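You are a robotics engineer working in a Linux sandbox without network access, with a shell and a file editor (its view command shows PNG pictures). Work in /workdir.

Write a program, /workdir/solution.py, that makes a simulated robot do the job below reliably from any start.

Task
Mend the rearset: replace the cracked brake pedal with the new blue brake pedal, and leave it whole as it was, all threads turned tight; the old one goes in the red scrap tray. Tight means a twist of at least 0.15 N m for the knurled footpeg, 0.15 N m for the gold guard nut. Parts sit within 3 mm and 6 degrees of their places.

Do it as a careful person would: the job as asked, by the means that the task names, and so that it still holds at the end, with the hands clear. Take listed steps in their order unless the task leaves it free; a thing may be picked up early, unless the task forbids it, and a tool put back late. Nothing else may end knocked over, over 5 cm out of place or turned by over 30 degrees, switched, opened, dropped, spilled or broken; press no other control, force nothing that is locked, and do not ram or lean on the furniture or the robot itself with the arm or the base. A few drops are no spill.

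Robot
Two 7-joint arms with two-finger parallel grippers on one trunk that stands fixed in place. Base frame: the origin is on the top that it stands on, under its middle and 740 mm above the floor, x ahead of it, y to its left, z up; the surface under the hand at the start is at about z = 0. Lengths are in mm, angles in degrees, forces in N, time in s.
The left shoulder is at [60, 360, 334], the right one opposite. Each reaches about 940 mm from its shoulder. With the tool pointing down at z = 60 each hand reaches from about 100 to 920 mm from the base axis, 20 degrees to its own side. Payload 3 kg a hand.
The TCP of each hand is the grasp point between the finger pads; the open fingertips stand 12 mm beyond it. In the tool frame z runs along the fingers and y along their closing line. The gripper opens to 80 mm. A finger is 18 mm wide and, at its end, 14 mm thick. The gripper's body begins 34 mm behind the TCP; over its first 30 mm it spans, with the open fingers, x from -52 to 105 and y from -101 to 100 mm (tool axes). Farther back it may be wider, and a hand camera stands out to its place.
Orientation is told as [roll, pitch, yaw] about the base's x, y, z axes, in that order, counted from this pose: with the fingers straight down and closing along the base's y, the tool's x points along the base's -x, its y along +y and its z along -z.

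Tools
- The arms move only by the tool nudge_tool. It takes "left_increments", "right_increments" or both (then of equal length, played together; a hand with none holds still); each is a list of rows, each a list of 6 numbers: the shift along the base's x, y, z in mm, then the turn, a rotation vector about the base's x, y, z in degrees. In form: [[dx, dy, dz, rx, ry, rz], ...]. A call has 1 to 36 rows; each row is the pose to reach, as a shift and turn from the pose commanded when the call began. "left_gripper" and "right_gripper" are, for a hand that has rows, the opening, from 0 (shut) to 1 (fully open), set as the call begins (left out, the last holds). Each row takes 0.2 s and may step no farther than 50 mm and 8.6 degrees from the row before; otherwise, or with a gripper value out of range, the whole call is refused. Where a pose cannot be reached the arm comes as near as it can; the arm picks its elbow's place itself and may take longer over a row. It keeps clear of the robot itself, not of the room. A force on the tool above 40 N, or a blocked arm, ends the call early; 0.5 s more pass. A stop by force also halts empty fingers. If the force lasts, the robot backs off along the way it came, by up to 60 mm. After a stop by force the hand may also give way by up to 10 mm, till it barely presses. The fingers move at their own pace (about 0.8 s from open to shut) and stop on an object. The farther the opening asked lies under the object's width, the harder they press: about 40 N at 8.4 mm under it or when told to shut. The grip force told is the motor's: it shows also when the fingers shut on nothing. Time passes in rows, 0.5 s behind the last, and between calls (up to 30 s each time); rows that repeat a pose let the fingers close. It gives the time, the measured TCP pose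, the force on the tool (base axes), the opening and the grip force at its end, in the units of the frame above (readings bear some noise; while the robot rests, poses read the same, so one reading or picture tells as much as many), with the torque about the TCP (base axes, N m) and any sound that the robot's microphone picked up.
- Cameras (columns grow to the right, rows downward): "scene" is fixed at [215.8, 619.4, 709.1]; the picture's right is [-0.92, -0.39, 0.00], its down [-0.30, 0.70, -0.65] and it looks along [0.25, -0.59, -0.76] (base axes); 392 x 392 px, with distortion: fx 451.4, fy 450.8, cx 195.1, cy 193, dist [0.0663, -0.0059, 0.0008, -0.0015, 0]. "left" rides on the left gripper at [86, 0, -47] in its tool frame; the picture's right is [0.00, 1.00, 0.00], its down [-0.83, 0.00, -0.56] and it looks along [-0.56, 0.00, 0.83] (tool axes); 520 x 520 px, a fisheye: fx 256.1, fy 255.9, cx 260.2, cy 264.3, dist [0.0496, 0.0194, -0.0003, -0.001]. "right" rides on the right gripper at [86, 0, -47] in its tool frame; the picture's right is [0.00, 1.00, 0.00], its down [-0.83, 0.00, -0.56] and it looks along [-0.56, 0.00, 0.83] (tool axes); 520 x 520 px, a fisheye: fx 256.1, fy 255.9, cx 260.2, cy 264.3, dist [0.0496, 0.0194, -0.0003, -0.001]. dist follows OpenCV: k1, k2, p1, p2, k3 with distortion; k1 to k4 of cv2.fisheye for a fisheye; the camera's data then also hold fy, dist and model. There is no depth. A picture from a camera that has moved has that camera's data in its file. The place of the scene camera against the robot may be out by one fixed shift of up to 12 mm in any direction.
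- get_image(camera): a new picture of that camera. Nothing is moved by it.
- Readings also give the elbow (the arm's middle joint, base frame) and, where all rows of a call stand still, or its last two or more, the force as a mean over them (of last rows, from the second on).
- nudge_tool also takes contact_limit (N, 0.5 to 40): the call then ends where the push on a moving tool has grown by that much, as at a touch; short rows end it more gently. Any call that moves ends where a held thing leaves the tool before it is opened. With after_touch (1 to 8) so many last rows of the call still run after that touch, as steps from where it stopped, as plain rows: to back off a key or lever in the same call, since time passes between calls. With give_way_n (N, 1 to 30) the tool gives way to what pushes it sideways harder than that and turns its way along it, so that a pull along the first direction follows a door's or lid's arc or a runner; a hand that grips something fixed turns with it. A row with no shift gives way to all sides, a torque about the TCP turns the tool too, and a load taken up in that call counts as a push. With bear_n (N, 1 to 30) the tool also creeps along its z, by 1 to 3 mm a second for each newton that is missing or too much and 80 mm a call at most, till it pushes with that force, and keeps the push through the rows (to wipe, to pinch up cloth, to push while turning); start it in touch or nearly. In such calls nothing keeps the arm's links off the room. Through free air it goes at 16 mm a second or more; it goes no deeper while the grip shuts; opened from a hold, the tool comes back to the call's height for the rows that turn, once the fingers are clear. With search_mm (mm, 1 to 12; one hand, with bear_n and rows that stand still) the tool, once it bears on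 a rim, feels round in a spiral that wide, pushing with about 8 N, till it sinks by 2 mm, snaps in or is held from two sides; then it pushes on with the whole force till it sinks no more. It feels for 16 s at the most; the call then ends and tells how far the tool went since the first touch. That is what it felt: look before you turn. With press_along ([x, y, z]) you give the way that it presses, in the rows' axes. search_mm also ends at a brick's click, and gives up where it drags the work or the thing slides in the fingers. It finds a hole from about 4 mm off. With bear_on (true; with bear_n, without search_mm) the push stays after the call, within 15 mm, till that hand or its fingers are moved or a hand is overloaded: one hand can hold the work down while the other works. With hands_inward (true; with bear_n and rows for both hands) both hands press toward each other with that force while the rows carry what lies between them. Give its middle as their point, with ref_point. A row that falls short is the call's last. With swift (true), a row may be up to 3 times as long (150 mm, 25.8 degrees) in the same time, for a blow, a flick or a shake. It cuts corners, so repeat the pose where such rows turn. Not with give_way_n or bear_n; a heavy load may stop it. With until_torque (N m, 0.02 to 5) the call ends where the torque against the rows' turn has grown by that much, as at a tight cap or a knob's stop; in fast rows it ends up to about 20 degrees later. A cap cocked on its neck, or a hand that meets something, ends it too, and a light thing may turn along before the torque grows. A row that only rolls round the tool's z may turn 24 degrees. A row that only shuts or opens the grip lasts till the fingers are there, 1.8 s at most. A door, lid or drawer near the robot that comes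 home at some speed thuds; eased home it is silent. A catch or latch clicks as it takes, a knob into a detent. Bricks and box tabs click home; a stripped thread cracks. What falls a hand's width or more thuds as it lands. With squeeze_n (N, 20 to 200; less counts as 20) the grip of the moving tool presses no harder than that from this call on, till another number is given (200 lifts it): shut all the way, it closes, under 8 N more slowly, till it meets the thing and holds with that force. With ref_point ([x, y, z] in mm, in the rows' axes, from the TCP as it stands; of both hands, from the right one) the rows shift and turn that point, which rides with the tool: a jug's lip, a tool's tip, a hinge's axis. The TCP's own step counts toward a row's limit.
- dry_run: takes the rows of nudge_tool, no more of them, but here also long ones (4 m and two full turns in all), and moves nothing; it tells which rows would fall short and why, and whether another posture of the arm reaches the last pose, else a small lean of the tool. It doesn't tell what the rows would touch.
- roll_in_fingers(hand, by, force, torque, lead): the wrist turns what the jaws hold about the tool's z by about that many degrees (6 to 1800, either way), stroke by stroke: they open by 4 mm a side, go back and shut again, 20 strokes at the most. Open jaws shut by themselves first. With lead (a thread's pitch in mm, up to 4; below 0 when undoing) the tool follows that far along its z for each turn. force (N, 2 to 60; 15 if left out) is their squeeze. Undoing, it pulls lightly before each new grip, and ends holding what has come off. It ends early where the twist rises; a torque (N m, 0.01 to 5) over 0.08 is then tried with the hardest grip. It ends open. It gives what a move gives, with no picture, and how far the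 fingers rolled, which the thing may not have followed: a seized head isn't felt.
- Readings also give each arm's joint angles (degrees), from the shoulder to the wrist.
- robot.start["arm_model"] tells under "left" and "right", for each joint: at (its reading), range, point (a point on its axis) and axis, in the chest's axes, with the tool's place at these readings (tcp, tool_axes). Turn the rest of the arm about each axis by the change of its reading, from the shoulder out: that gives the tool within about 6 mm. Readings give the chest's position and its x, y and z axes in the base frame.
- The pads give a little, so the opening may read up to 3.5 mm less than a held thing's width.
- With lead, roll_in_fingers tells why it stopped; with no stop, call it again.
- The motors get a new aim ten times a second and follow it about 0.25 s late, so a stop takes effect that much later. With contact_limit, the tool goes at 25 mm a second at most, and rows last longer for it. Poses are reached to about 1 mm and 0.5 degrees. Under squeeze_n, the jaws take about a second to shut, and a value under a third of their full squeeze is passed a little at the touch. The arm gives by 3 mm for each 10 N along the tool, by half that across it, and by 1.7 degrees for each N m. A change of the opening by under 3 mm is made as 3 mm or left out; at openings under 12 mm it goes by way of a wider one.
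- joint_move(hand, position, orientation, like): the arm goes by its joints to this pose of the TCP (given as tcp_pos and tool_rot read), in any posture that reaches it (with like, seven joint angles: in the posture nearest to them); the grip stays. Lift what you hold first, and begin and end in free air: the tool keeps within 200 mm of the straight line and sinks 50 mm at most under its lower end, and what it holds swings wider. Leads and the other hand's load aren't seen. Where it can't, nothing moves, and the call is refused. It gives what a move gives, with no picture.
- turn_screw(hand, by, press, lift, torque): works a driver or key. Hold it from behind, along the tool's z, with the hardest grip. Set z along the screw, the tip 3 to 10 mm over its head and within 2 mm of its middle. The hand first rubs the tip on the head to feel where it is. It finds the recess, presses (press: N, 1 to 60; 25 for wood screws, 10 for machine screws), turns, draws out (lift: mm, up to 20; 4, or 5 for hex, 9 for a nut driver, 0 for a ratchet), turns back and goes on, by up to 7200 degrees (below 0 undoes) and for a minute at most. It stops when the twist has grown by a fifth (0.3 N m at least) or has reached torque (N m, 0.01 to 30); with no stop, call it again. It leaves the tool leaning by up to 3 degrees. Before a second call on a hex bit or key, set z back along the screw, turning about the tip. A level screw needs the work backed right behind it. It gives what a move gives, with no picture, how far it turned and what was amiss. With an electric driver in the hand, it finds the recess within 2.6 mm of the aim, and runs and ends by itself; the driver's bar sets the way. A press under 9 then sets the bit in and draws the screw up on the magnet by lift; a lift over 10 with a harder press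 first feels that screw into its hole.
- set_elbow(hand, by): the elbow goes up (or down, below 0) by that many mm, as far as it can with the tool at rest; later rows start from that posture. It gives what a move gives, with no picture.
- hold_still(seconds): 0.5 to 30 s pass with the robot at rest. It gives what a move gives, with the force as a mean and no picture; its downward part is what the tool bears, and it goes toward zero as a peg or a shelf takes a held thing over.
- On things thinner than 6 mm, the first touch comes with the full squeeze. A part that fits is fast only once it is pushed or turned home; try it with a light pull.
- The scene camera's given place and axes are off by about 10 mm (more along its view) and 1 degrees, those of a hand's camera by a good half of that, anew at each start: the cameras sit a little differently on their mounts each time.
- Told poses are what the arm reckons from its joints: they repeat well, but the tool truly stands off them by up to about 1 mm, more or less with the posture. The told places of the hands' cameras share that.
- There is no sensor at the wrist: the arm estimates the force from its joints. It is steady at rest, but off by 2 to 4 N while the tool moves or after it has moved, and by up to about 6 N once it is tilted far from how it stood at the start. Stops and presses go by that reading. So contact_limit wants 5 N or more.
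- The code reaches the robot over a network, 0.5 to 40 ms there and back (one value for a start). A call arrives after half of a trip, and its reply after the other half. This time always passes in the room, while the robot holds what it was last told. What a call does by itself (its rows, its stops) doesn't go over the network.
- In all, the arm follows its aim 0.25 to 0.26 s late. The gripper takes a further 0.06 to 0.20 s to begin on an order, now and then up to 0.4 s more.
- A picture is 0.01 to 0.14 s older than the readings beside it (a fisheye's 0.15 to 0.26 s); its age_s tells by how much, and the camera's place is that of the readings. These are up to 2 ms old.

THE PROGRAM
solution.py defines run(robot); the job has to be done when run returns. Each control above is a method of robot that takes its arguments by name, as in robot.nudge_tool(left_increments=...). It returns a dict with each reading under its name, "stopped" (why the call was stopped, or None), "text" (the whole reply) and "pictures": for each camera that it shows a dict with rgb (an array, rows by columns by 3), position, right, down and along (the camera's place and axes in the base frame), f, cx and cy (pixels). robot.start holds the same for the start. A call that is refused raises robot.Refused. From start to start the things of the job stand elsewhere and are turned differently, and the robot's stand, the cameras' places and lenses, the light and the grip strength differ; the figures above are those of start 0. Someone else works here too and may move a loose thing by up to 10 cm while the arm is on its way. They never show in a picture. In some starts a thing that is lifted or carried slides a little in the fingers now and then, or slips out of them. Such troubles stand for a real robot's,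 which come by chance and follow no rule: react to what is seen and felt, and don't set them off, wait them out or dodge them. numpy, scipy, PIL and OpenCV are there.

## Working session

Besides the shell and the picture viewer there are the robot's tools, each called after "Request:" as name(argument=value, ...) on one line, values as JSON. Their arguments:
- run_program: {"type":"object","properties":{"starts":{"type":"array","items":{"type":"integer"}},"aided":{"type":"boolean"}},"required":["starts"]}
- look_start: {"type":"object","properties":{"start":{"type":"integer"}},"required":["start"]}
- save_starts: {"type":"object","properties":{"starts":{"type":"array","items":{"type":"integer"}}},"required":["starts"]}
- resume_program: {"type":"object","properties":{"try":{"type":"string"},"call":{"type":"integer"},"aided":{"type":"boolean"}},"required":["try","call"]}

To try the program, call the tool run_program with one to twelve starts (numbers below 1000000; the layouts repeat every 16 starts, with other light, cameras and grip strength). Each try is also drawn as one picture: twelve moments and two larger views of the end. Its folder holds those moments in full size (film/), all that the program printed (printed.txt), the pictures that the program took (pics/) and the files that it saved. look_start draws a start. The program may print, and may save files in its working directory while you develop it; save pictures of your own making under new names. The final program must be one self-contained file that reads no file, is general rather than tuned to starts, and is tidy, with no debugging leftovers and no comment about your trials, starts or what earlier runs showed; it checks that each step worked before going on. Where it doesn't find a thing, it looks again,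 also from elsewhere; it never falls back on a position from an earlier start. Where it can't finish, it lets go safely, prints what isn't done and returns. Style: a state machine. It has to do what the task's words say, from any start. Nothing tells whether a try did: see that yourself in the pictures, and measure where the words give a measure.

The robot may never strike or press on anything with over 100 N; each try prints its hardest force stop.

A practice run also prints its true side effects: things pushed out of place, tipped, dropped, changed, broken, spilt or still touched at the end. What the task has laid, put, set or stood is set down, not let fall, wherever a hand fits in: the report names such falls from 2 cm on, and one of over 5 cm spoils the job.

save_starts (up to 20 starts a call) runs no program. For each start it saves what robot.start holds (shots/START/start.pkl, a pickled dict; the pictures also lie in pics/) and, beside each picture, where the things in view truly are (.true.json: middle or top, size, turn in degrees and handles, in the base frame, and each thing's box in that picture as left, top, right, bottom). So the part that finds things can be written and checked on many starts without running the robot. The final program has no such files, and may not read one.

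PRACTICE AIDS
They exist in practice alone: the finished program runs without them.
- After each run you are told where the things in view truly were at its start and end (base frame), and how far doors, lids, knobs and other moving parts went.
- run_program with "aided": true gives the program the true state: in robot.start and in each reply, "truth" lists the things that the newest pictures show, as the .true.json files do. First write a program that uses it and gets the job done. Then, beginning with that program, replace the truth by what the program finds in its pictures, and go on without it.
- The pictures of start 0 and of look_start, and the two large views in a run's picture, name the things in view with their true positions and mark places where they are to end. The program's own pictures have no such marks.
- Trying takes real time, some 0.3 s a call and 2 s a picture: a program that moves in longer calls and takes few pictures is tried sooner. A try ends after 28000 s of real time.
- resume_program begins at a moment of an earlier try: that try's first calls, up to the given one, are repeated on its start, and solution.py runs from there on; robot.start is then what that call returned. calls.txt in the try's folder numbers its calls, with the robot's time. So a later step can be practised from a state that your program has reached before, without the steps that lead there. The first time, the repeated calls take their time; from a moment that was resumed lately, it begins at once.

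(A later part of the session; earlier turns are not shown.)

View /tmp/m.png

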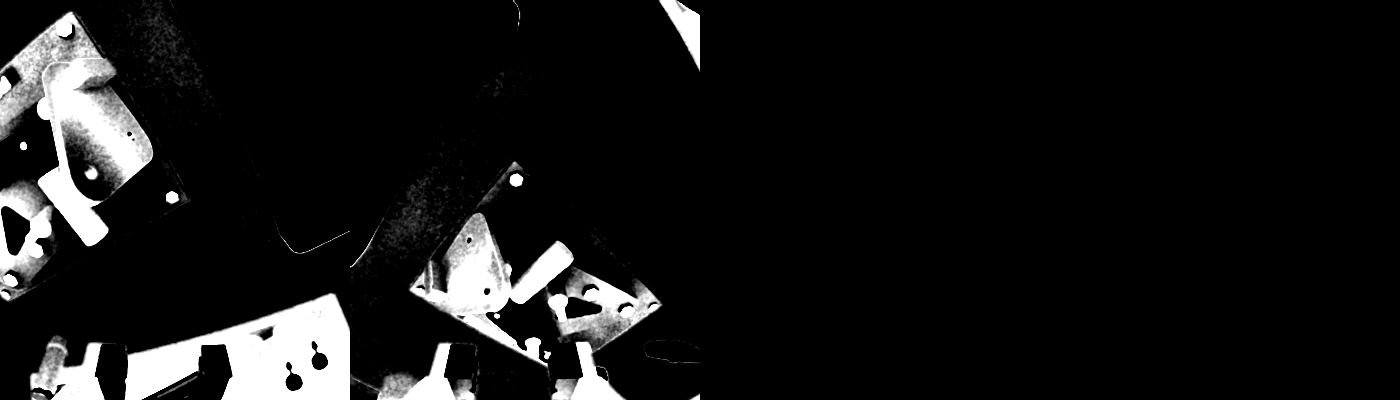

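```bash
cd /workdir && ls . dev src && wc -l src/*.py && cat dev/build.sh && cat src/a_geometry.py src/b_things.py
```

```text
.:
dev
pics
runs
shots
solution.py
src
start0

dev:
all
all16
at.py
ba.py
base.py
build.sh
drops.py
e2e.py
ed.py
h_drop.py
h_resume.py
h_unt.py
heights.sh
lg.sh
lib.py
maps.py
mc.py
mkresume.py
mont.py
motion.py
off_all.sh
offline.py
peek.py
pick.py
pm.py
r113.py
rec.py
see.py
show.py
slides.py
smoke.py
spy.py
story.py
vis.py
x_drag.py
x_flip.py

src:
a_geometry.py
b_things.py
c_vision.py
d_arm.py
e_bench.py
f_job.py
  169 src/a_geometry.py
  208 src/b_things.py
  218 src/c_vision.py
  239 src/d_arm.py
   74 src/e_bench.py
  673 src/f_job.py
 1581 total
#!/bin/bash
# usage: build.sh [final | hookfile]
cd /workdir
if [ "$1" = final ]; then cat src/[a-z]_*.py > solution.py
else cat src/[a-z]_*.py dev/spy.py $1 > solution.py; fi
python3 -m pyflakes solution.py 2>/dev/null; python3 -c "import ast;ast.parse(open('solution.py').read())" && wc -l solution.py
python3 dev/smoke.py 2>&1 | tail -5
"""Mend the rearset: swap the cracked brake pedal for the blue one.

The hand cameras are calibrated on the jig. Footpeg, nuts and heel guard are taken off and
parked on free table, the old pedal is laid in the scrap tray, and all is built up again
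round the new pedal. The footpeg comes off first and goes on last, as it stands in the way
of a hand that turns the nuts.

Lengths are in mm, angles in degrees. The "hand frame" has its origin at the TCP and is
parallel to the base frame when the tool's roll, pitch and yaw are zero.
"""
import contextlib
import enum
import functools
import itertools
import math

import cv2
import numpy as np
from scipy.optimize import least_squares
from scipy.spatial.transform import Rotation


class Trouble(Exception):
    """A step did not go as it should."""


class OutOfReach(Trouble):
    """The hand has stopped short of its aim without touching anything."""


# ---------------------------------------------------------------------------- geometry

def first(items):
    return items[0]


def wrap(angle):
    return (angle + 180.0) % 360.0 - 180.0


def ramp(value, zero, one):
    return np.clip((value - zero) / (one - zero), 0, 1)


class Pose:
    """A rigid transform."""

    def __init__(self, p, R):
        self.p, self.R = np.array(p, float), R

    @staticmethod
    def at(x=0.0, y=0.0, z=0.0, roll=0.0, pitch=0.0, yaw=0.0):
        return Pose([x, y, z], Rotation.from_euler("xyz", [roll, pitch, yaw], degrees=True).as_matrix())

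    def __call__(self, points):
        return np.asarray(points, float) @ self.R.T + self.p

    def __mul__(self, other):
        return Pose(self(other.p), self.R @ other.R)

    def inverse(self):
        return Pose(-self.p @ self.R, self.R.T)

    def moved(self, step):
        """Shifted by step[:3] and turned about its own origin by the rotation vector step[3:]."""
        return Pose(self.p + step[:3], Rotation.from_rotvec(step[3:], degrees=True).as_matrix() @ self.R)

    def shifted(self, x=0.0, y=0.0, z=0.0):
        return Pose(self.p + [x, y, z], self.R)

    @property
    def angles(self):
        return Rotation.from_matrix(self.R).as_euler("xyz", degrees=True)

    @property
    def yaw(self):
        return math.degrees(math.atan2(self.R[1, 0], self.R[0, 0]))

    @property
    def tilt(self):
        return math.degrees(math.acos(np.clip(self.R[2, 2], -1, 1)))


def headings(stance=Pose.at(), step=6):
    """The stance turned about the upright, all the way round."""
    return [Pose.at(yaw=yaw) * stance for yaw in range(0, 360, step)]


class Prism:
    """An upright prism; its outline runs anticlockwise round the circles (x, y, radius).

    colour names the class of pixels that it shows as (None: any edge will do). Shiny sides
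    mirror what is round them, so only the rim of the face in view is trusted for fine work.
    """

    def __init__(self, circles, z0, z1, colour=None, shiny=False, step=1.5):
        self.z0, self.z1, self.colour, self.shiny, self.step = z0, z1, colour, shiny, step
        circles = np.array(circles, float)
        if len(circles) == 1:
            starts, ends = [0.0], [2 * math.pi]
        else:
            dx, dy, dr = (np.roll(circles, -1, 0) - circles).T
            ends = np.arctan2(dy, dx) - np.arccos(-dr / np.hypot(dx, dy))
            starts = np.roll(ends, 1)
            ends = starts + (ends - starts) % (2 * math.pi)
        arcs = []
        for (x, y, radius), start, end in zip(circles, starts, ends):
            t = np.linspace(start, end, 64)
            arcs.append(np.c_[x + radius * np.cos(t), y + radius * np.sin(t)])
        line = np.vstack(arcs + [arcs[0][:1]])
        run = np.r_[0, np.cumsum(np.linalg.norm(np.diff(line, axis=0), axis=1))]
        t = np.linspace(0, run[-1], max(24, int(run[-1] / step)), endpoint=False)
        self.ring = np.c_[np.interp(t, run, line[:, 0]), np.interp(t, run, line[:, 1])]
        along = np.roll(self.ring, -1, 0) - np.roll(self.ring, 1, 0)
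        self.along = np.c_[along / np.linalg.norm(along, axis=1)[:, None], np.zeros(len(t))]
        self.outward = np.cross(self.along, [0, 0, 1.0])

    def level(self, z):
        return np.c_[self.ring, np.full(len(self.ring), z)]

    def corners(self):
        return np.vstack([self.level(self.z0), self.level(self.z1)])

    def silhouette(self, eye, fine=False):
        """Points of the outline as seen from eye, with their tangents and outward normals."""
        up = np.array([0, 0, 1.0])
        facing = ((eye - self.level(0)) * self.outward).sum(1) > 0
        top, bottom = facing != (eye[2] > self.z1), facing != (eye[2] < self.z0)
        if fine and self.shiny and not self.z0 < eye[2] < self.z1:
            sight = self.level(self.z1) - eye
            narrow = np.abs((sight * self.outward).sum(1) / sight[:, 2]) * (self.z1 - self.z0) < 0.4
            rim, none = ~facing | narrow, np.zeros_like(facing)
            top, bottom = (rim, none) if eye[2] > self.z1 else (none, rim)
            facing = none
        points = [self.level(self.z1)[top], self.level(self.z0)[bottom]]
        tangents = [self.along[top], self.along[bottom]]
        outward = [self.outward[top] + up, self.outward[bottom] - up]
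        heights = np.arange(self.z0 + self.step, self.z1 - self.step / 2, self.step)
        for i in np.flatnonzero(facing != np.roll(facing, 1)):
            points.append(np.r_[self.ring[i], 0] + heights[:, None] * up)
            tangents.append(np.tile(up, (len(heights), 1)))
            outward.append(np.tile(self.outward[i], (len(heights), 1)))
        points, tangents, outward = np.vstack(points), np.vstack(tangents), np.vstack(outward)
        normals = np.cross(tangents, points - eye)
        normals *= (np.sign((normals * outward).sum(1)) / np.linalg.norm(normals, axis=1))[:, None]
        return points, tangents, normals


def disc(x, y, radius, z0, z1, colour=None, **kind):
    return Prism([(x, y, radius)], z0, z1, colour, **kind)


def slab(x0, x1, y0, y1, z0, z1, colour=None, radius=2.0, **kind):
    corners = [(x1 - radius, y0 + radius), (x1 - radius, y1 - radius),
               (x0 + radius, y1 - radius), (x0 + radius, y0 + radius)]
    return Prism([(x, y, radius) for x, y in corners], z0, z1, colour, **kind)


def block_points(x0, x1, y0, y1, z, step=9.0):
    """A grid of points over a level rectangle."""
    xs = np.linspace(x0, x1, math.ceil(abs(x1 - x0) / step) + 1)
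    ys = np.linspace(y0, y1, math.ceil(abs(y1 - y0) / step) + 1)
    return np.array([(x, y, z) for x in xs for y in ys])


def corners_of(prisms):
    return np.vstack([prism.corners()[::3] for prism in prisms])


# ---------------------------------------------------------------------------- the things
# The jig's frame: origin on the table under the pedal's pivot, x along the fitted pedal.

STUDS = ((-74.0, 46.0), (-24.0, 52.0))
PLATE = slab(-110.2, 110.2, -58.1, 102.1, 2.1, 5.9, "navy", step=4)
PLATE_BOLTS = [disc(x, y, 4.4, 10.9, 11.1, "steel") for x in (-99.3, 99.3) for y in (-47.15, 91.15)]
BRACKET_BOLTS = [disc(6.1, 66.1, 5.6, 34.4, 34.6, "steel"), disc(50.25, 75.1, 5.6, 34.4, 34.6, "steel")]
FITTED_NUTS = [disc(x, y, 11, 63.5, 72.9, "gold", step=2) for x, y in STUDS]
BRACKET = Prism([(50.3, 75.1, 15), (-74, 46, 15), (-74, 0, 15), (0, 0, 22)], 0, 36)
JIG_BODY = [PLATE, *PLATE_BOLTS, BRACKET, slab(-82, -16, -8, 60, 0, 55), slab(-57, -35, 15, 85, 0, 55),
            disc(0, 0, 8, 0, 61), *(disc(x, y, 4, 0, 70) for x, y in STUDS)]
WALL = [slab(-900, 900, 570, 600, 0, 900, step=30)]
TRAY = [slab(-75, 75, -115, 115, 7, 30, "red", radius=14, step=4)]
TRAY_FLOOR = 4.0
TRAY_BODY = [slab(-75, 75, -115, 115, 0, TRAY_FLOOR), slab(-75, -65, -115, 115, 0, 30), slab(65, 75, -115, 115, 0, 30),
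             slab(-75, 75, -115, -105, 0, 30), slab(-75, 75, 105, 115, 0, 30)]
ROBOT_BODY = [disc(0, 0, 62, 0, 900, step=8), *(disc(60, y, 78, 0, 420, step=8) for y in (-360, 360)),
              *(Prism([(60, y, 80), (88, y + 85, 20), (-80, y + 85, 20), (-80, y - 85, 20), (88, y - 85, 20)], 0, 100)
                for y in (-360, 360))]

PALM = np.vstack([block_points(-32, 32, -104, 104, 34), block_points(-105, 0, -28, 28, 32),
                  block_points(0, 52, -50, 50, 50)])
HAND = np.vstack([PALM + [0, 0, z] for z in range(0, 80, 22)])
WRIST = np.vstack([disc(x, 0, radius, 0, 0, step=15).level(z) for x, radius, z0, z1
                   in ((0, 45, 60, 150), (0, 65, 150, 270), (88, 80, 170, 270)) for z in range(z0, z1, 20)])
JAW_ROOM, TURNING_ROOM = 18.0, 12.0
LEANS = (0, 15, -20, 42, 30, 50)


def finger_points(opening):
    """Points under the fingers, in the hand frame."""
    return np.vstack([block_points(-9, 9, side * opening / 2, side * (opening / 2 + out), z, step=4)
                      for side in (1, -1) for out, z in ((14, -12), (45, 10))])


class Grip:
    """The hand's pose in a part's frame, what the shut jaws read, and the stance that the part is set down in.

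    A wide grip spans a plate and has only its thin edge between the fingertips. So the hand
    stays level, goes right down to the table and squeezes gently.
    """

    def __init__(self, hand, width, stance=Pose.at(), cost=0):
        self.hand, self.width, self.stance, self.cost = hand, width, stance, cost
        self.fingers, self.wide = finger_points(min(80, width + JAW_ROOM)), width > 60


def all_round(x, y, z, width):
    return [Grip(Pose.at(x, y, z, yaw=yaw), width) for yaw in range(0, 360, 15)]


class Part:
    """A loose part. Its frame has the origin on its underside, below the place to grip.

    shape: what the cameras look for; rests: shape and stances for each way that it can lie, upright first.
    body: what the hand keeps clear of; gap: the room that it wants round it on the table.
    grips: those that serve on the jig; pinches: where else it can be held, to shift it or to stand it up.
    tipping: the tilt from which it falls back on its foot; leaning: how far the hand may lean to get it there.
    cell: the grain at which it is looked for.
    seat: its place in the jig's frame; entry: the height of its underside where it meets its stud.
    hover: by how much the hand stays above the grip on the seated part, to turn clear of its neighbours.
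    probes: the offsets (x, y, yaw) at which it is offered to its studs.
    snug: the height above its seat from which it may bind on them and is pushed home.
    place: "jig", "table", "tray", "hand", "lost", or "astray" where it is found but has to be put straight.
    """
    pitch, thread, hover, snug = 0.0, 0.0, 0.0, 0.0
    gap, cell, tipping, leaning = 60.0, 2.5, 12.0, 60.0
    probes = [(0, 0, 0), (0, 0, 0)]

    def __init__(self, name, seat):
        self.name, self.seat = name, seat
        self.pose, self.place, self.known_grips = None, "jig", {}
        self.corners = corners_of(self.body)
        self.height, self.middle = self.corners[:, 2].max(), (self.corners.min(0) + self.corners.max(0)) / 2

    def handles(self):
        """The outermost places where the part, as it lies, can be held."""
        places = [tuple(pinch.hand.p * [1, 1, 0]) for pinch in self.pinches]
        return self.pose(sorted({min(places), max(places)}))

    def crowds(self, other):
        apart = self.pose(self.corners)[:, None, :2] - other.pose(other.corners)[:, :2]
        return np.linalg.norm(apart, axis=2).min() < 0.6 * self.gap

    def lowest(self, pose):
        return pose(self.corners)[:, 2].min()

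    def resting(self, pose):
        """The stance that has the attitude of pose."""
        return Pose([0, 0, pose.p[2] - self.lowest(pose)], pose.R)

    def settled(self, planned, met):
        """The hand's pose once the jaws have shut; their grooves centre what is round."""
        return Pose([*planned.p[:2], met.p[2]], met.R)

    def grips_at(self, pose):
        """The grips that get the part on from pose, and those that only shift it."""
        attitude = tuple(pose.R[2].round(2))
        if attitude not in self.known_grips:
            self.known_grips[attitude] = self.pinch_grips(pose)
        raising, shifting = self.known_grips[attitude]
        return (self.grips, raising) if pose.tilt < 30 else (raising, shifting)

    def pinch_grips(self, pose):
        """All ways to pinch the part at pose: those by which it can be stood up, and the others."""
        raising, shifting = [], []
        for pinch, lean, back in itertools.product(self.pinches, LEANS, (0, 7)):
            x, y, z = (pose * pinch.hand).R[:, 1]
            roll, yaw = math.degrees(math.atan2(z, math.hypot(x, y))), math.degrees(math.atan2(-x, y))
            if abs(roll) > 32:
                continue
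            roll = 0 if pinch.wide and abs(roll) < 18 else roll
            hand = Pose.at(*pose(pinch.hand.p), roll=roll, yaw=yaw) * Pose.at(pitch=lean)
            hand = pose.inverse() * hand.shifted(z=max(back, self.lowest(pose) + 1.5 - hand(pinch.fingers)[:, 2].min()))
            ahead, _, up = hand.inverse()(self.corners).T
            off_the_pads = np.abs(hand.inverse()(pinch.hand.p)).max() > 8.5
            if off_the_pads or up[np.abs(ahead + 25) < 85].max() > 32:
                continue
            stance, cost = self.best_stance(hand, finger_points(pinch.width)), pinch.cost + 8 * abs(roll) + 25 * back
            if self.gains(pose, stance):
                raising.append(Grip(hand, pinch.width, stance, cost + 8 * (abs(lean) if pose.tilt < 30 else 0) + 2 * stance.tilt))
            else:
                shifting.append(Grip(hand, pinch.width, self.resting(pose), cost + 8 * abs(lean)))
        return raising, shifting

    def gains(self, pose, stance):
        """Whether the part, taken at pose and let go in stance, is the better for it."""
        return stance.tilt < min(self.tipping, pose.tilt + 1)

    def best_stance(self, held, fingers):
        """The most upright stance in which a leaning hand, at held in the part's frame, can set the part down."""
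        upright = math.degrees(math.atan2(-held.R[2, 0], held.R[2, 2]))
        for lean in np.linspace(np.clip(upright, -50, self.leaning), 0, 30):
            hand = Pose.at(pitch=lean)
            pose = hand * held.inverse()
            floor = min(self.lowest(pose), hand(fingers)[:, 2].min())
            if hand(PALM)[:, 2].min() > floor + 6:
                break
        return Pose([0, 0, pose.p[2] - floor], pose.R)


class Footpeg(Part):
    shape = [disc(0, 0, 12.5, 72.8, 78.6, "black")]
    rests = [(shape, [Pose.at()]),
             ([disc(0, 0, 12.3, 0, 71.5, "grey", step=2)] + shape, headings(Pose.at(z=12.3, pitch=90)))]
    body, gap, cell = [disc(0, 0, 12.5, z, z + 20, step=3) for z in range(0, 80, 20)], 160.0, 2.0
    grips, tipping = all_round(0, 0, 56, 23.0), 2.5
    pinches = [pinch for z in (66, 52, 36, 20) for pinch in all_round(0, 0, z, 23.0)]
    entry, pitch, thread, torque = 61.0, 1.5, 7.0, 0.3


class Nut(Part):
    shape = [disc(0, 0, 11, 4.5, 13.9, "gold"), disc(0, 0, 8.25, 0.3, 4.5, "gold")]
    rests = [(shape, [Pose.at()]), (shape, headings(Pose.at(z=7, pitch=58), 10)),
             (shape, headings(Pose.at(z=10.8, pitch=90), 10)), (shape, [Pose.at(z=14, pitch=180)])]
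    body, cell = [disc(0, 0, 11, 4.5, 14.5), disc(0, 0, 8.25, 0, 4.5)], 1.5
    grips, tipping = all_round(0, 0, 13.5, 20.5), 28.0
    pinches = (all_round(0, 0, 8, 20.5) + all_round(0, 0, 12, 20.5)
               + [Grip(Pose.at(z=7, roll=roll), 13.5, cost=100) for roll in (90, -90)])
    entry, pitch, thread, torque, hover = 70.0, 1.0, 6.2, 0.25, 3.0

    def gains(self, pose, stance):
        """One that is upside down is first laid on its side."""
        return super().gains(pose, stance) or (pose.tilt > 150 and stance.tilt < 112)


class Guard(Part):
    outline = [(-11.7, 46.4, 16.8), (-11.9, -1.5, 11.7), (12.2, -3.5, 11.7), (40.8, 51.0, 13.1)]
    shape = [Prism(outline, 0, 4.5, "grey", shiny=True),
             disc(-10, 43, 3.4, 4.4, 4.5, step=0.5), disc(40, 49, 3.4, 4.4, 4.5, step=0.5)]
    rests = [(shape, headings()), (shape, headings(Pose.at(z=19.8, roll=-166)))]
    body, tipping, leaning = [Prism(outline, 0, 5), slab(-16, 16, -6, 6, 5, 19)], 80.0, 72.0
    grips = [Grip(Pose.at(z=19, yaw=yaw), 11.3) for yaw in (0, 180)]
    pinches = (grips + [Grip(Pose.at(z=19, yaw=yaw), 11.3, cost=200) for yaw in (-28, 28, 152, 208)]
               + [Grip(Pose.at(5.8, 36.7, 2, yaw=yaw), 72.5) for yaw in (61, 241)])
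    entry, snug, probes = 70.0, 10.0, [(0, 0, 0), (0.8, 0, 0), (-0.8, 0, 0), (0, 0.8, 0), (0, -0.8, 0)]

    def settled(self, planned, met):
        """The pads square up its flat fin."""
        square = 180 * round(planned.yaw / 180)
        return Pose.at(met.p[0], 0, met.p[2], *met.angles[:2], square) if abs(planned.yaw - square) < 45 else met


def pedal_shape(colour):
    knee, toe = (60.3, -15.9, 7.4), (123.0, -7.7, 8.7)
    return [Prism([(-46, 6, 8.9), (0, 0, 13.1)], 0, 12, colour, shiny=True),
            Prism([(0, 0, 15.0), knee], 0, 12, colour, shiny=True),
            Prism([knee, toe], 0, 12, colour, shiny=True),
            disc(0, 0, 14.8, 0, 14.3, colour, shiny=True),
            disc(*toe[:2], 6.8, 12, 45.4, colour, shiny=True),
            disc(-46, 6, 3.4, 11.9, 12, step=0.5)]


class Pedal(Part):
    body, gap, tipping = pedal_shape(None)[:5], 100.0, 40.0
    grips = [Grip(Pose.at(z=14, yaw=yaw), 29.3) for yaw in (-8, 172)]
    pinches = (grips + all_round(123.0, -7.7, 36, 14.7)
               + [Grip(Pose.at(64, -15.4, 6, roll=roll), 14.5, cost=40) for roll in range(0, 360, 30)]
               + [Grip(Pose.at(x, y, 6, roll=roll), 13.0) for x, y in ((0, 0), (30, -8), (95, -11)) for roll in (90, -90)])
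    entry, snug, probes = 48.0, 15.0, [(0, 0, 0), (0, 0, 1.2), (0, 0, -1.2), (0, 0, 0)]

    def __init__(self, name, colour):
        super().__init__(name, Pose.at(z=31))
        self.shape = pedal_shape(colour)
        sides = [Pose.at(roll=roll, pitch=pitch) for roll, pitch in ((0, 0), (90, -7.9), (-90, 6.5), (116, -6.2))]
        self.rests = [(self.shape, headings(self.resting(side))) for side in sides]
```

```bash
cd /workdir && cat src/c_vision.py
```

```text
# ---------------------------------------------------------------------------- seeing

def camera_pose(picture):
    left, _, right = np.linalg.svd(np.array([picture["right"], picture["down"], picture["along"]], float).T)
    return Pose(picture["position"], left @ right)


class View:
    """A fisheye picture, its colours taken relative to the green of the table."""

    def __init__(self, picture, mount):
        self.told = camera_pose(picture)
        self.camera = self.told * mount
        self.focal = np.array([picture["f"], picture["fy"]])
        self.centre = np.array([picture["cx"], picture["cy"]])
        self.lens = picture["dist"]
        image = cv2.GaussianBlur(np.asarray(picture["rgb"], np.float32), (0, 0), 0.7)
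        r, g, b = image.transpose(2, 0, 1)
        green = (2 * g - r - b > 0.22 * g) & (g > 0.98 * np.maximum(r, b)) & (np.minimum(r, b) > 0.6 * g) & (g > 50)
        table = np.median(image[green], 0) if green.sum() > 2000 else [112, 135, 115]
        self.image = image / np.float32(table)
        r, g, b = self.image.transpose(2, 0, 1)
        light = (r + g + b + 0.05) / 3
        u, v = (r - g) / (3 * light), (b - g) / (3 * light)
        self.classes = {
            "table": ramp(u + v, 0.07, 0.04) * ramp(np.abs(u - v), 0.09, 0.06) * ramp(light, 0.3, 0.4),
            "gold": ramp(v, 0.02, -0.18) * ramp(u, 0.0, 0.06),
            "blue": ramp(v - u, 0.14, 0.42),
            "navy": ramp(v, 0.02, 0.10) * ramp(u, 0.12, 0.07) * ramp(light, 0.95, 0.75),
            "grey": ramp(u + v, 0.02, 0.09) * ramp(np.abs(u - v), 0.12, 0.08) * ramp(light, 0.5, 0.7),
            "red": ramp(u, 0.10, 0.30) * ramp(v, -0.1, -0.05),
            "rust": ramp(u, 0.08, 0.18) * ramp(u + 6 * v, 0.48, 0.38) * ramp(v, -0.1, -0.05),
            "black": ramp(light, 0.75, 0.45) * ramp(u - v, 0.2, 0.12) * ramp(v - u, 0.07, 0.02),
            "steel": ramp(light, 0.4, 0.9),
        }

    def stretch(self, angle):
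        return 1 + sum(k * angle ** (2 * i + 2) for i, k in enumerate(self.lens))

    def project(self, points, camera=None):
        camera = camera or self.camera
        q = (np.asarray(points, float) - camera.p) @ camera.R
        off = np.hypot(q[..., 0], q[..., 1]) + 1e-9
        angle = np.arctan2(off, q[..., 2])
        return q[..., :2] * (angle * self.stretch(angle) / off)[..., None] * self.focal + self.centre

    def shows(self, pixels, rim=4):
        size = np.array(self.image.shape[1::-1]) - 1
        return (((pixels > rim) & (pixels < size - rim)).all(-1)
                & (np.linalg.norm(pixels - self.centre, axis=-1) < 1.14 * self.focal[0] - rim))

    @staticmethod
    def sample(image, pixels):
        pixels = pixels.astype(np.float32)
        return cv2.remap(image, pixels[..., 0], pixels[..., 1], cv2.INTER_LINEAR)

    def ignore(self, prisms, pose):
        """Wipes a known thing from the class maps."""
        for prism in prisms:
            if prism.colour:
                hull = cv2.convexHull(np.int32(np.rint(self.project(pose(prism.corners())))))
                cv2.fillConvexPoly(self.classes[prism.colour], hull, 0)
                cv2.polylines(self.classes[prism.colour], [hull], True, 0, thickness=9)

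    def from_above(self, colour, xs, ys, z):
        """The class map on a level grid: rows along y, columns along x."""
        x, y = np.meshgrid(xs, ys)
        pixels = self.project(np.stack([x, y, np.full(x.shape, z)], -1))
        return self.sample(self.classes[colour], pixels) * self.shows(pixels)

    def edges(self, prisms, pose, reach, fine):
        """Looks for the outline within reach pixels of where pose puts it.

        Returns the model's points, the normals in the picture, the pixels found, and how many
        points were in view.
        """
        eye = pose.inverse()(self.camera.p)
        hulls = [cv2.convexHull(np.float32(self.project(pose(prism.corners())))) for prism in prisms]
        found, in_view = [(np.zeros((0, 3)), np.zeros((0, 2)), np.zeros((0, 2)))], 0
        for prism in prisms:
            points, tangents, outward = prism.silhouette(eye, fine)
            if not len(points) or not (fine or prism.colour):
                continue
            pixels = self.project(pose(points))
            along = self.project(pose(points + 0.1 * tangents)) - pixels
            normals = np.c_[along[:, 1], -along[:, 0]] / (np.linalg.norm(along, axis=1)[:, None] + 1e-9)
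            normals *= np.sign((normals * (self.project(pose(points + 0.1 * outward)) - pixels)).sum(1))[:, None]
            good = self.shows(pixels)
            for other, hull in zip(prisms, hulls):
                if other is not prism and prism.colour and other.colour == prism.colour:
                    good &= [cv2.pointPolygonTest(hull, pixel, True) < 0.5 for pixel in pixels.tolist()]
            in_view += good.sum()
            if prism.colour:
                offsets = np.arange(-reach - 3, reach + 3.1, 0.5)
                profile = self.sample(self.classes[prism.colour], pixels[:, None] + offsets[:, None] * normals[:, None])
                windows = np.lib.stride_tricks.sliding_window_view(profile, 13, axis=1)
                fall = windows[..., :6].mean(2) - windows[..., 7:].mean(2)
                best = (fall * (1 - 0.15 * np.abs(offsets[6:-6]) / reach)).argmax(1)
                pixels = pixels + offsets[6:-6][best, None] * normals
                good &= fall[np.arange(len(best)), best] > 0.4
            offsets = np.arange(-3, 3.1, 0.5)
            for _ in range(3):
                profile = self.sample(self.image, pixels[:, None] + offsets[:, None] * normals[:, None])
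                contrast = profile[:, 1:4].mean(1) - profile[:, -4:-1].mean(1)
                fall = np.einsum("ijk,ik->ij", profile[:, :-1] - profile[:, 1:], contrast)
                weights = np.maximum(fall, 0) ** 2 * np.hanning(14)[1:-1]
                pixels = pixels + (weights @ (offsets[:-1] + 0.25) / (weights.sum(1) + 1e-12))[:, None] * normals
            good &= self.shows(pixels) & (np.linalg.norm(contrast, axis=1) > 0.15)
            found.append((points[good], normals[good], pixels[good]))
        return (*(np.concatenate(column) for column in zip(*found)), in_view)

    def misfit(self, edges, pose, camera=None):
        points, normals, pixels, _ = edges
        return ((pixels - self.project(pose(points), camera)) * normals).sum(1)


LEVEL = (0, 1, 5)


def fit(views, prisms, pose, free=LEVEL, reaches=(12, 7, 4, 2, 2, 2)):
    """Fits the free ones of x, y, z and the three turns. Returns the pose and the share of outline that agrees."""
    def step(values):
        full = np.zeros(6)
        full[list(free)] = values
        return pose.moved(full)

    def misfits(values):
        trial = step(values)
        return np.concatenate([view.misfit(found, trial) for view, found in zip(views, edges)] + [0.1 * values])

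    for reach in reaches:
        edges = [view.edges(prisms, pose, reach, fine=reach <= 2) for view in views]
        result = least_squares(misfits, np.zeros(len(free)), loss="cauchy", f_scale=max(0.4, reach / 5))
        pose = step(result.x)
    agreeing = (np.abs(result.fun[:-len(free)]) < 1.0).sum()
    return pose, agreeing / max(20, sum(found[3] for found in edges))


def match(views, prisms, stances, centre, radius, cell=2.5, allowed=None):
    """Slides the prisms, in each stance, over the pictures as seen from above. Returns the best score and its pose."""
    groups = {}
    for prism in prisms:
        if prism.colour:
            groups.setdefault(prism.colour, []).append(prism)
    half = int(max(np.linalg.norm(prism.corners(), axis=1).max() for prism in prisms) / cell) + 5
    count = int(radius / cell)
    offsets = np.arange(-count - half, count + half + 1) * cell
    x, y = np.meshgrid(centre[0] + offsets[half:-half], centre[1] + offsets[half:-half])
    barred = np.zeros(x.shape, bool) if allowed is None else ~allowed(np.stack([x, y], -1))

    @functools.cache
    def seen(colour, z):
        return sum(view.from_above(colour, centre[0] + offsets, centre[1] + offsets, z) for view in views) / len(views)

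    best_pose, best_score = None, -np.inf
    for stance in stances:
        score = 0
        for colour, group in groups.items():
            inside = np.zeros((2 * half + 1,) * 2, np.uint8)
            for prism in group:
                corners = np.rint(stance(prism.corners())[:, :2] / cell + half).astype(np.int32)
                cv2.fillConvexPoly(inside, cv2.convexHull(corners), 1)
            around = cv2.dilate(inside, np.ones((7, 7), np.uint8)) - inside
            template = (inside / inside.sum() - around / around.sum()).astype(np.float32)
            top = max(stance(group[0].level(z))[:, 2].mean() for z in (group[0].z0, group[0].z1))
            score = score + cv2.matchTemplate(seen(colour, round(top)), template, cv2.TM_CCORR) / len(groups)
        score[barred] = -1
        i = np.unravel_index(score.argmax(), score.shape)
        if score[i] > best_score:
            best_pose, best_score = stance.shifted(x[i], y[i]), score[i]
    return best_score, best_pose


def find(view, prisms, stances, centre, radius, cell):
    """The pose of a thing that stands on the table within radius of centre, or None."""
    score, pose = match([view], prisms, stances, centre, radius, cell)
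    if score < 0.3:
        return None
    pose, agreement = fit([view], prisms, pose, LEVEL if len(stances) > 1 else LEVEL[:2])
    return pose if agreement > 0.3 else None


def recognise(views, part, centre, bench):
    """The pose of a part near centre, however it lies and on whatever it lies; None if it isn't there."""
    highest = min(66, bench.heights[bench.cells(block_points(-60, 60, -60, 60, 0) + centre)].max())
    found = []
    for shape, stances in part.rests:
        levels = [match(views, shape, [stance.shifted(z=z) for stance in stances], centre, 60, part.cell)
                  for z in np.arange(0, highest + 1, 6)]
        for (score, pose), flat in ((levels[0], True), (max(levels, key=first), False)):
            pose, agreement = fit(views, shape, pose, LEVEL if flat else range(6))
            under = bench.heights[bench.cells(pose(part.corners))]
            borne = np.median(under) == 0 if flat else -3 * part.cell < part.lowest(pose) < under.max() + 6
            if score > 0.45 and agreement > 0.3 and borne:
                found.append((score + agreement + 0.15 * flat, pose.shifted(z=max(0, -part.lowest(pose)))))
    return max(found, key=first)[1] if found else None


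def calibrate(views, mount, jig):
    """Fits the camera's true place on its hand and the jig's pose to pictures of the whole rearset."""
    def unpack(values):
        return mount * Pose.at(*values[:6]), jig.moved(np.r_[values[6:8], 0, 0, 0, values[8]])

    def misfits(values):
        trial_mount, trial_jig = unpack(values)
        return np.concatenate([view.misfit(found, trial_jig, view.told * trial_mount)
                               for view, found in zip(views, edges)] + [0.1 * values])

    for reach in (25, 16, 10, 6, 3, 2, 2):
        prisms = [PLATE] + FITTED_NUTS + (PLATE_BOLTS + BRACKET_BOLTS if reach < 8 else [])
        edges = [view.edges(prisms, jig, reach, fine=False) for view in views]
        result = least_squares(misfits, np.zeros(9), loss="cauchy", f_scale=max(0.4, reach / 5))
        mount, jig = unpack(result.x)
        for view in views:
            view.camera = view.told * mount
    return mount, jig, (np.abs(result.fun) < 1.0).sum() / max(1, sum(found[3] for found in edges))
```

```bash
cd /workdir && cat src/d_arm.py src/e_bench.py
```

```text
# ---------------------------------------------------------------------------- moving

class Arm:
    """One arm with its gripper and camera.

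    here and all aims are (x, y, z, roll, pitch, yaw), with a yaw that runs on past half a
    turn as the wrist does. Twist is the yaw counted from the middle of the wrist's range.
    """
    NEAR, FAR, KEEP_OFF, HIGH = 328.0, 770.0, 215.0, 430.0
    DRAWN_IN, UPRIGHT = 450.0, 580.0  # the radii, high up, for swinging round and for an upright upper arm
    TWIST, STROKE = 145.0, 220.0
    PULL = 6.0  # by how much the hand draws at a part to see whether it is off its thread

    def __init__(self, robot, name):
        self.robot, self.name, self.side = robot, name, 1 if name == "left" else -1
        self.shoulder, self.other_shoulder = np.array([[60.0, 360.0 * self.side], [60.0, -360.0 * self.side]])
        self.mount, self.jig, self.resting, self.pace, self.snags = Pose.at(), None, False, 40.0, []
        self.here = self.opening = self.joints = None
        self.read(robot.start)

    def read(self, reply):
        position, angles = reply[f"{self.name}_tcp_pos"], reply[f"{self.name}_tool_rot"]
        self.joints, self.opening = reply[f"{self.name}_joint angles"], reply[f"{self.name}_opening"]
        rough = self.polar(position)[1] + self.side * self.joints[6]
        self.here = np.r_[position, angles[:2], rough + wrap(angles[2] - rough)]
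        return reply

    @property
    def pose(self):
        return Pose.at(*self.here)

    def polar(self, point):
        x, y = point[0] - self.shoulder[0], point[1] - self.shoulder[1]
        return math.hypot(x, y), math.degrees(math.atan2(y, x))

    def apart(self, point):
        return np.linalg.norm(point[:2] - self.other_shoulder)

    def mid_yaw(self, point):
        return self.polar(point)[1] - 45 * self.side

    def twist(self, pose):
        return wrap(pose.yaw - self.mid_yaw(pose.p))

    def twisted(self, point, twist):
        """The pose of an upright hand at point."""
        return Pose.at(*point, yaw=self.mid_yaw(point) + twist)

    def aim(self, pose):
        return np.r_[pose.p, pose.angles[:2], self.mid_yaw(pose.p) + self.twist(pose)]

    def strain(self, pose):
        """How hard pose is to reach: 0 with ease, infinite where it can't be."""
        wrist = pose([0, 0, 200])
        radius, twist = self.polar(wrist)[0], abs(self.twist(pose))
        apart = min(self.apart(wrist), self.apart(pose.p) + 85)
        if not self.NEAR <= radius <= self.FAR or twist > self.TWIST or apart < self.KEEP_OFF:
            return math.inf
        pointing_back = max(0, radius - self.polar(pose.p)[0])
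        return 4 * max(0, 360 - radius, radius - 720, 270 - apart) + max(0, twist - 100) + pointing_back

    def hindrance(self, aim):
        """What speaks against passing aim: that it seems out of reach, and each time the arm was held up near it."""
        return (self.strain(Pose.at(*aim)) == math.inf) + sum(np.linalg.norm(aim[:2] - snag) < 45 for snag in self.snags)

    def palm_points(self, pose):
        """Points under the hand. Where it leans, its side and the wrist, which juts out to the shoulder, come low too."""
        if pose.tilt < 20:
            return PALM
        x, y, _ = pose.inverse()([*self.shoulder, 0])
        return np.vstack([HAND, Pose.at(yaw=math.degrees(math.atan2(y, x)))(WRIST)])

    def ceiling(self, point):
        """How high the hand gets above point before the arm is stretched or meets the other shoulder."""
        stretched = 89 + math.sqrt(max(0, 805 ** 2 - self.polar(point)[0] ** 2))
        return min(self.HIGH, max(250, stretched), 180 + 4 * max(0, self.apart(point) - 270))

    def capped(self, aim):
        return np.r_[aim[:2], min(aim[2], self.ceiling(aim)), aim[3:]]

    def within_reach(self, pose):
        """The nearest pose that an upright hand can take."""
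        place = pose.p[:2]
        for centre, near, far in ((self.other_shoulder, self.KEEP_OFF + 10, 2000), (self.shoulder, self.NEAR + 5, self.FAR)):
            radius = np.linalg.norm(place - centre)
            place = centre + (place - centre) * np.clip(radius, near, far) / radius
        return self.twisted([*place, pose.p[2]], np.clip(self.twist(pose), -self.TWIST, self.TWIST))

    def route(self, start, end, step=40.0, turn=7.5):
        """Aims from start to end, on an arc round the shoulder."""
        a, b = np.r_[self.polar(start), start[2:]], np.r_[self.polar(end), end[2:]]
        length = math.hypot(b[0] - a[0], math.radians(b[1] - a[1]) * max(a[0], b[0]), b[2] - a[2])
        count = max(1, math.ceil(length / step), math.ceil(np.abs(b[3:] - a[3:]).sum() / turn))
        aims = np.linspace(a, b, count + 1)[1:]
        bearing = np.radians(aims[:, 1])
        aims[:, :2] = self.shoulder + aims[:, :1] * np.c_[np.cos(bearing), np.sin(bearing)]
        return aims

    def through(self, stations, step):
        return np.vstack([self.route(a, b, step) for a, b in zip([self.here, *stations], stations)])

    def rows(self, aims):
        """Rows count from the measured pose, so each call also takes out the error left by the last."""
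        origin, poses = self.pose, [Pose.at(*aim) for aim in aims]
        return {f"{self.name}_increments": [
            np.r_[pose.p - origin.p, Rotation.from_matrix(pose.R @ origin.R.T).as_rotvec(degrees=True)].tolist()
            for pose in poses]}

    def play(self, aims, **options):
        self.resting = False
        return self.read(self.robot.nudge_tool(**self.rows(aims), **options))["stopped"] or ""

    def play_freely(self, aims):
        """An arm that has once run into something goes slowly from then on."""
        stop = self.play([*aims, aims[-1]])
        if stop:
            self.pace = 10.0 if "force" in stop else self.pace
            raise Trouble(f"the {self.name} arm {stop.split(';')[0]}")
        if np.linalg.norm(self.here - aims[-1]) > 15:
            self.snags.append(self.here[:2])
            raise OutOfReach(f"the {self.name} arm can't reach its aim")

    def go(self, aim, step=math.inf):
        """A level or upright move through free air, kept under the arm's ceiling."""
        step = min(step, self.pace)
        for _ in range(3):
            level = self.route(self.at_height(aim[2]), aim, step)
            aims = self.through([self.capped(each) for each in level], step + 2)
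            for row in range(0, len(aims), 22):
                self.play_freely(aims[row:row + 22])
            if np.linalg.norm(self.here - aims[-1]) < 2.5:
                return
        raise OutOfReach(f"the {self.name} arm falls short of its aim")

    def at_height(self, z):
        return np.r_[self.here[:2], z, self.here[3:]]

    def feel(self, aim, step, limit=6.0):
        """A slow move that ends at a touch. Tells whether there was one."""
        stop = self.play(self.route(self.here, aim, max(step, abs(aim[2] - self.here[2]) / 33)), contact_limit=limit)
        if "left the tool" in stop:
            raise Trouble(f"what the {self.name} hand held has slipped out")
        return bool(stop)

    def lower(self, pose, near, beyond, limit=6.0):
        """Feels its way down: briskly to near above pose, then slowly to beyond under it."""
        return (self.feel(self.aim(pose.shifted(z=near)), 4.0, limit=9.0)
                or self.feel(self.aim(pose.shifted(z=-beyond)), 1.1, limit))

    def feel_for_hole(self):
        """Circles with a light push. Tells whether what is held now sits over a stud."""
        return "held from two sides" in self.play([self.here] * 5, bear_n=14, search_mm=4)

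    def drag(self, shift):
        """Bears lightly on what is under the fingertips and takes it along."""
        self.play([*[self.here] * 7, *self.route(self.here, self.here + np.r_[shift, 0, 0, 0], 5)], bear_n=6)

    def jaws(self, opening, gently=False):
        if abs(opening - self.opening) > 1.5:
            self.play([self.here], squeeze_n=20 if gently else 200, **{f"{self.name}_gripper": min(1.0, opening / 80)})

    def stroke_start(self, point, way):
        """Where a stroke begins that does a thread up (way 1) or undoes it (-1)."""
        return self.twisted(point, way * self.STROKE / 2)

    def wind_back(self, pose):
        aim = self.aim(pose)
        self.play_freely(self.route(self.here, np.r_[self.here[:5], aim[5]], turn=16))
        self.go(aim)

    def undo(self):
        """Undoes what is held by one stroke, then draws at it. Tells whether it came up."""
        start, end = self.here, self.here + [0, 0, 0, 0, 0, self.STROKE]
        drawn = [end + [0, 0, share * self.PULL, 0, 0, 0] for share in (0, 0.5, 1, 1)]
        self.play_freely([*self.route(start, end, turn=12), *drawn])
        return self.here[2] > start[2] + 0.6 * self.PULL

    def roll(self, angle, pitch, **options):
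        """Rolls what is between the jaws through one stroke. Returns why it stopped, and the turns made."""
        reply = self.read(self.robot.roll_in_fingers(hand=self.name, by=angle, force=35,
                                                     lead=math.copysign(pitch, angle), **options))
        return reply["stopped"] or "", abs(reply.get("fingers rolled", 0)) / 360

    def pause(self, seconds=0.5):
        self.read(self.robot.hold_still(seconds=seconds))

    def look(self):
        self.pause()
        return View(self.robot.get_image(camera=self.name)["pictures"][self.name], self.mount)

    def aloft(self, radius, bearing):
        """The aim high up at this radius and bearing from the shoulder."""
        return self.aim(Pose.at(*self.shoulder, self.HIGH, yaw=bearing) * Pose.at(radius))

    def raise_elbow(self):
        self.read(self.robot.set_elbow(hand=self.name, by=300))

    def tangled(self):
        """Whether the shoulder has wound up or the wrist has flipped."""
        swing, _, roll, _, _, bend, _ = self.joints
        return abs(swing) > 155 or abs(roll) > 95 or bend < 0

    def untangle(self):
        """Brings back the usual posture over mid-table, as far as that can be done.

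        An upper arm that leans back unwinds as the elbow rises. Else the arm goes by its joints,
        which swings the hand least with the upper arm upright.
        """
        for radius in (self.DRAWN_IN, self.DRAWN_IN, self.UPRIGHT):
            aim = self.aloft(radius, -45 * self.side)
            if self.tangled() and (self.joints[1] < 0 or radius == self.UPRIGHT):
                with contextlib.suppress(OutOfReach):
                    self.go(self.at_height(self.HIGH))
                    self.go(aim)
                self.raise_elbow()
        if self.tangled():
            with contextlib.suppress(self.robot.Refused):
                stop = self.read(self.robot.joint_move(hand=self.name, position=aim[:3].tolist(), orientation=aim[3:].tolist(),
                                                       like=[45, 0, 0, 100, 0, 80, 0]))["stopped"]
                if stop:
                    raise Trouble(f"the {self.name} arm {stop.split(';')[0]}")

    def rest(self):
        """Up, drawn in, and round to the arm's own side."""
        if not self.resting:
            self.untangle()
            self.go(self.at_height(self.HIGH))
            self.go(self.aloft(self.DRAWN_IN, self.polar(self.here)[1]))
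            self.untangle()
            self.go(self.aloft(self.DRAWN_IN, 35 * self.side))
            self.resting = True

    def get_ready(self):
        if self.resting:
            self.go(self.aloft(self.DRAWN_IN, -45 * self.side))
            self.raise_elbow()
        self.untangle()


# ---------------------------------------------------------------------------- planning

class Bench:
    """A map of the heights on the table. Bodies are pairs of prisms and their pose."""
    CELL = 5.0
    XS, YS = np.arange(-100, 900, CELL), np.arange(-850, 850, CELL)
    MARGINS = (5, 15, 25)

    def __init__(self, views, bodies):
        """What is neither green nor a known body is taken to rise steeply from its near edge.

        Wide things may overhang the green at their sides, and shiny rims mirror it, so both get a margin.
        """
        bare = self.paint(bodies, 15) > 0
        for view in views:
            bare |= view.from_above("table", self.XS, self.YS, 0) > 0.6
        unknown = cv2.morphologyEx(np.uint8(~bare), cv2.MORPH_OPEN, np.ones((3, 3), np.uint8))
        inward = cv2.distanceTransform(unknown, cv2.DIST_L2, 5) * self.CELL
        onward = np.zeros(unknown.shape)
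        for column in range(unknown.shape[1]):
            onward[:, column] = (onward[:, column - 1] + self.CELL) * unknown[:, column]
        large = self.grown(np.uint8(inward > 25), 25)
        wide = cv2.morphologyEx(unknown, cv2.MORPH_OPEN, self.sideways(100))
        depth = np.maximum.reduce([inward, onward * large, cv2.dilate(onward * wide, self.sideways(40))])
        self.clutter = np.clip(2 * depth, 22 * cv2.dilate(large, self.sideways(45)), 280)
        self.heights = self.padded = self.room = None

    def cells(self, points):
        index = np.rint((np.asarray(points)[..., :2] - [self.XS[0], self.YS[0]]) / self.CELL).astype(int)
        return np.clip(index[..., 1], 0, len(self.YS) - 1), np.clip(index[..., 0], 0, len(self.XS) - 1)

    def sideways(self, reach):
        return np.ones((2 * round(reach / self.CELL) + 1, 1), np.uint8)

    def grown(self, heights, margin):
        size = 2 * round(margin / self.CELL) + 1
        return cv2.dilate(heights, cv2.getStructuringElement(cv2.MORPH_ELLIPSE, (size, size)))

    def paint(self, bodies, margin=0):
        heights = np.zeros((len(self.YS), len(self.XS)))
        solids = [pose(prism.corners()) for prisms, pose in bodies for prism in prisms]
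        for corners in sorted(solids, key=lambda solid: solid[:, 2].max()):
            rows, columns = self.cells(corners)
            cv2.fillConvexPoly(heights, cv2.convexHull(np.int32(np.c_[columns, rows])), corners[:, 2].max() + 2)
        return self.grown(heights, margin)

    def set(self, bodies):
        self.heights = np.maximum(self.clutter, self.paint(bodies))
        self.padded = [self.grown(self.heights, margin) for margin in self.MARGINS]
        self.room = cv2.distanceTransform(np.uint8(self.heights == 0), cv2.DIST_L2, 5) * self.CELL

    def room_at(self, points):
        """How far it is from each point to the edge of the bare table."""
        return self.room[self.cells(points)]

    def may_hold_part(self, points):
        """Whether a part may have come to rest at each point: not on the robot or on what stands about."""
        cells = self.cells(points)
        return (points[..., 0] > 0) & (self.clutter[cells] < 40) & (self.padded[1][cells] < 100)

    def rise_needed(self, points, level=0):
        """By how much the points have to go up to be clear of everything."""
        return (self.padded[level][self.cells(points)] - points[:, 2]).max()

    def crowding(self, point):
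        """The mean height of what stands within a hand's span of point."""
        return np.minimum(self.heights[self.cells(block_points(-100, 100, -100, 100, 0) + point)], 100).mean()

    def squeeze(self, points):
        """How tight a place the points are in: 0 with room all round, much more where they may touch."""
        rises = [self.rise_needed(points, level) for level in range(len(self.MARGINS))]
        return 300 + 20 * rises[0] if rises[0] > 0 else 60 * sum(rise > 0 for rise in rises)
```

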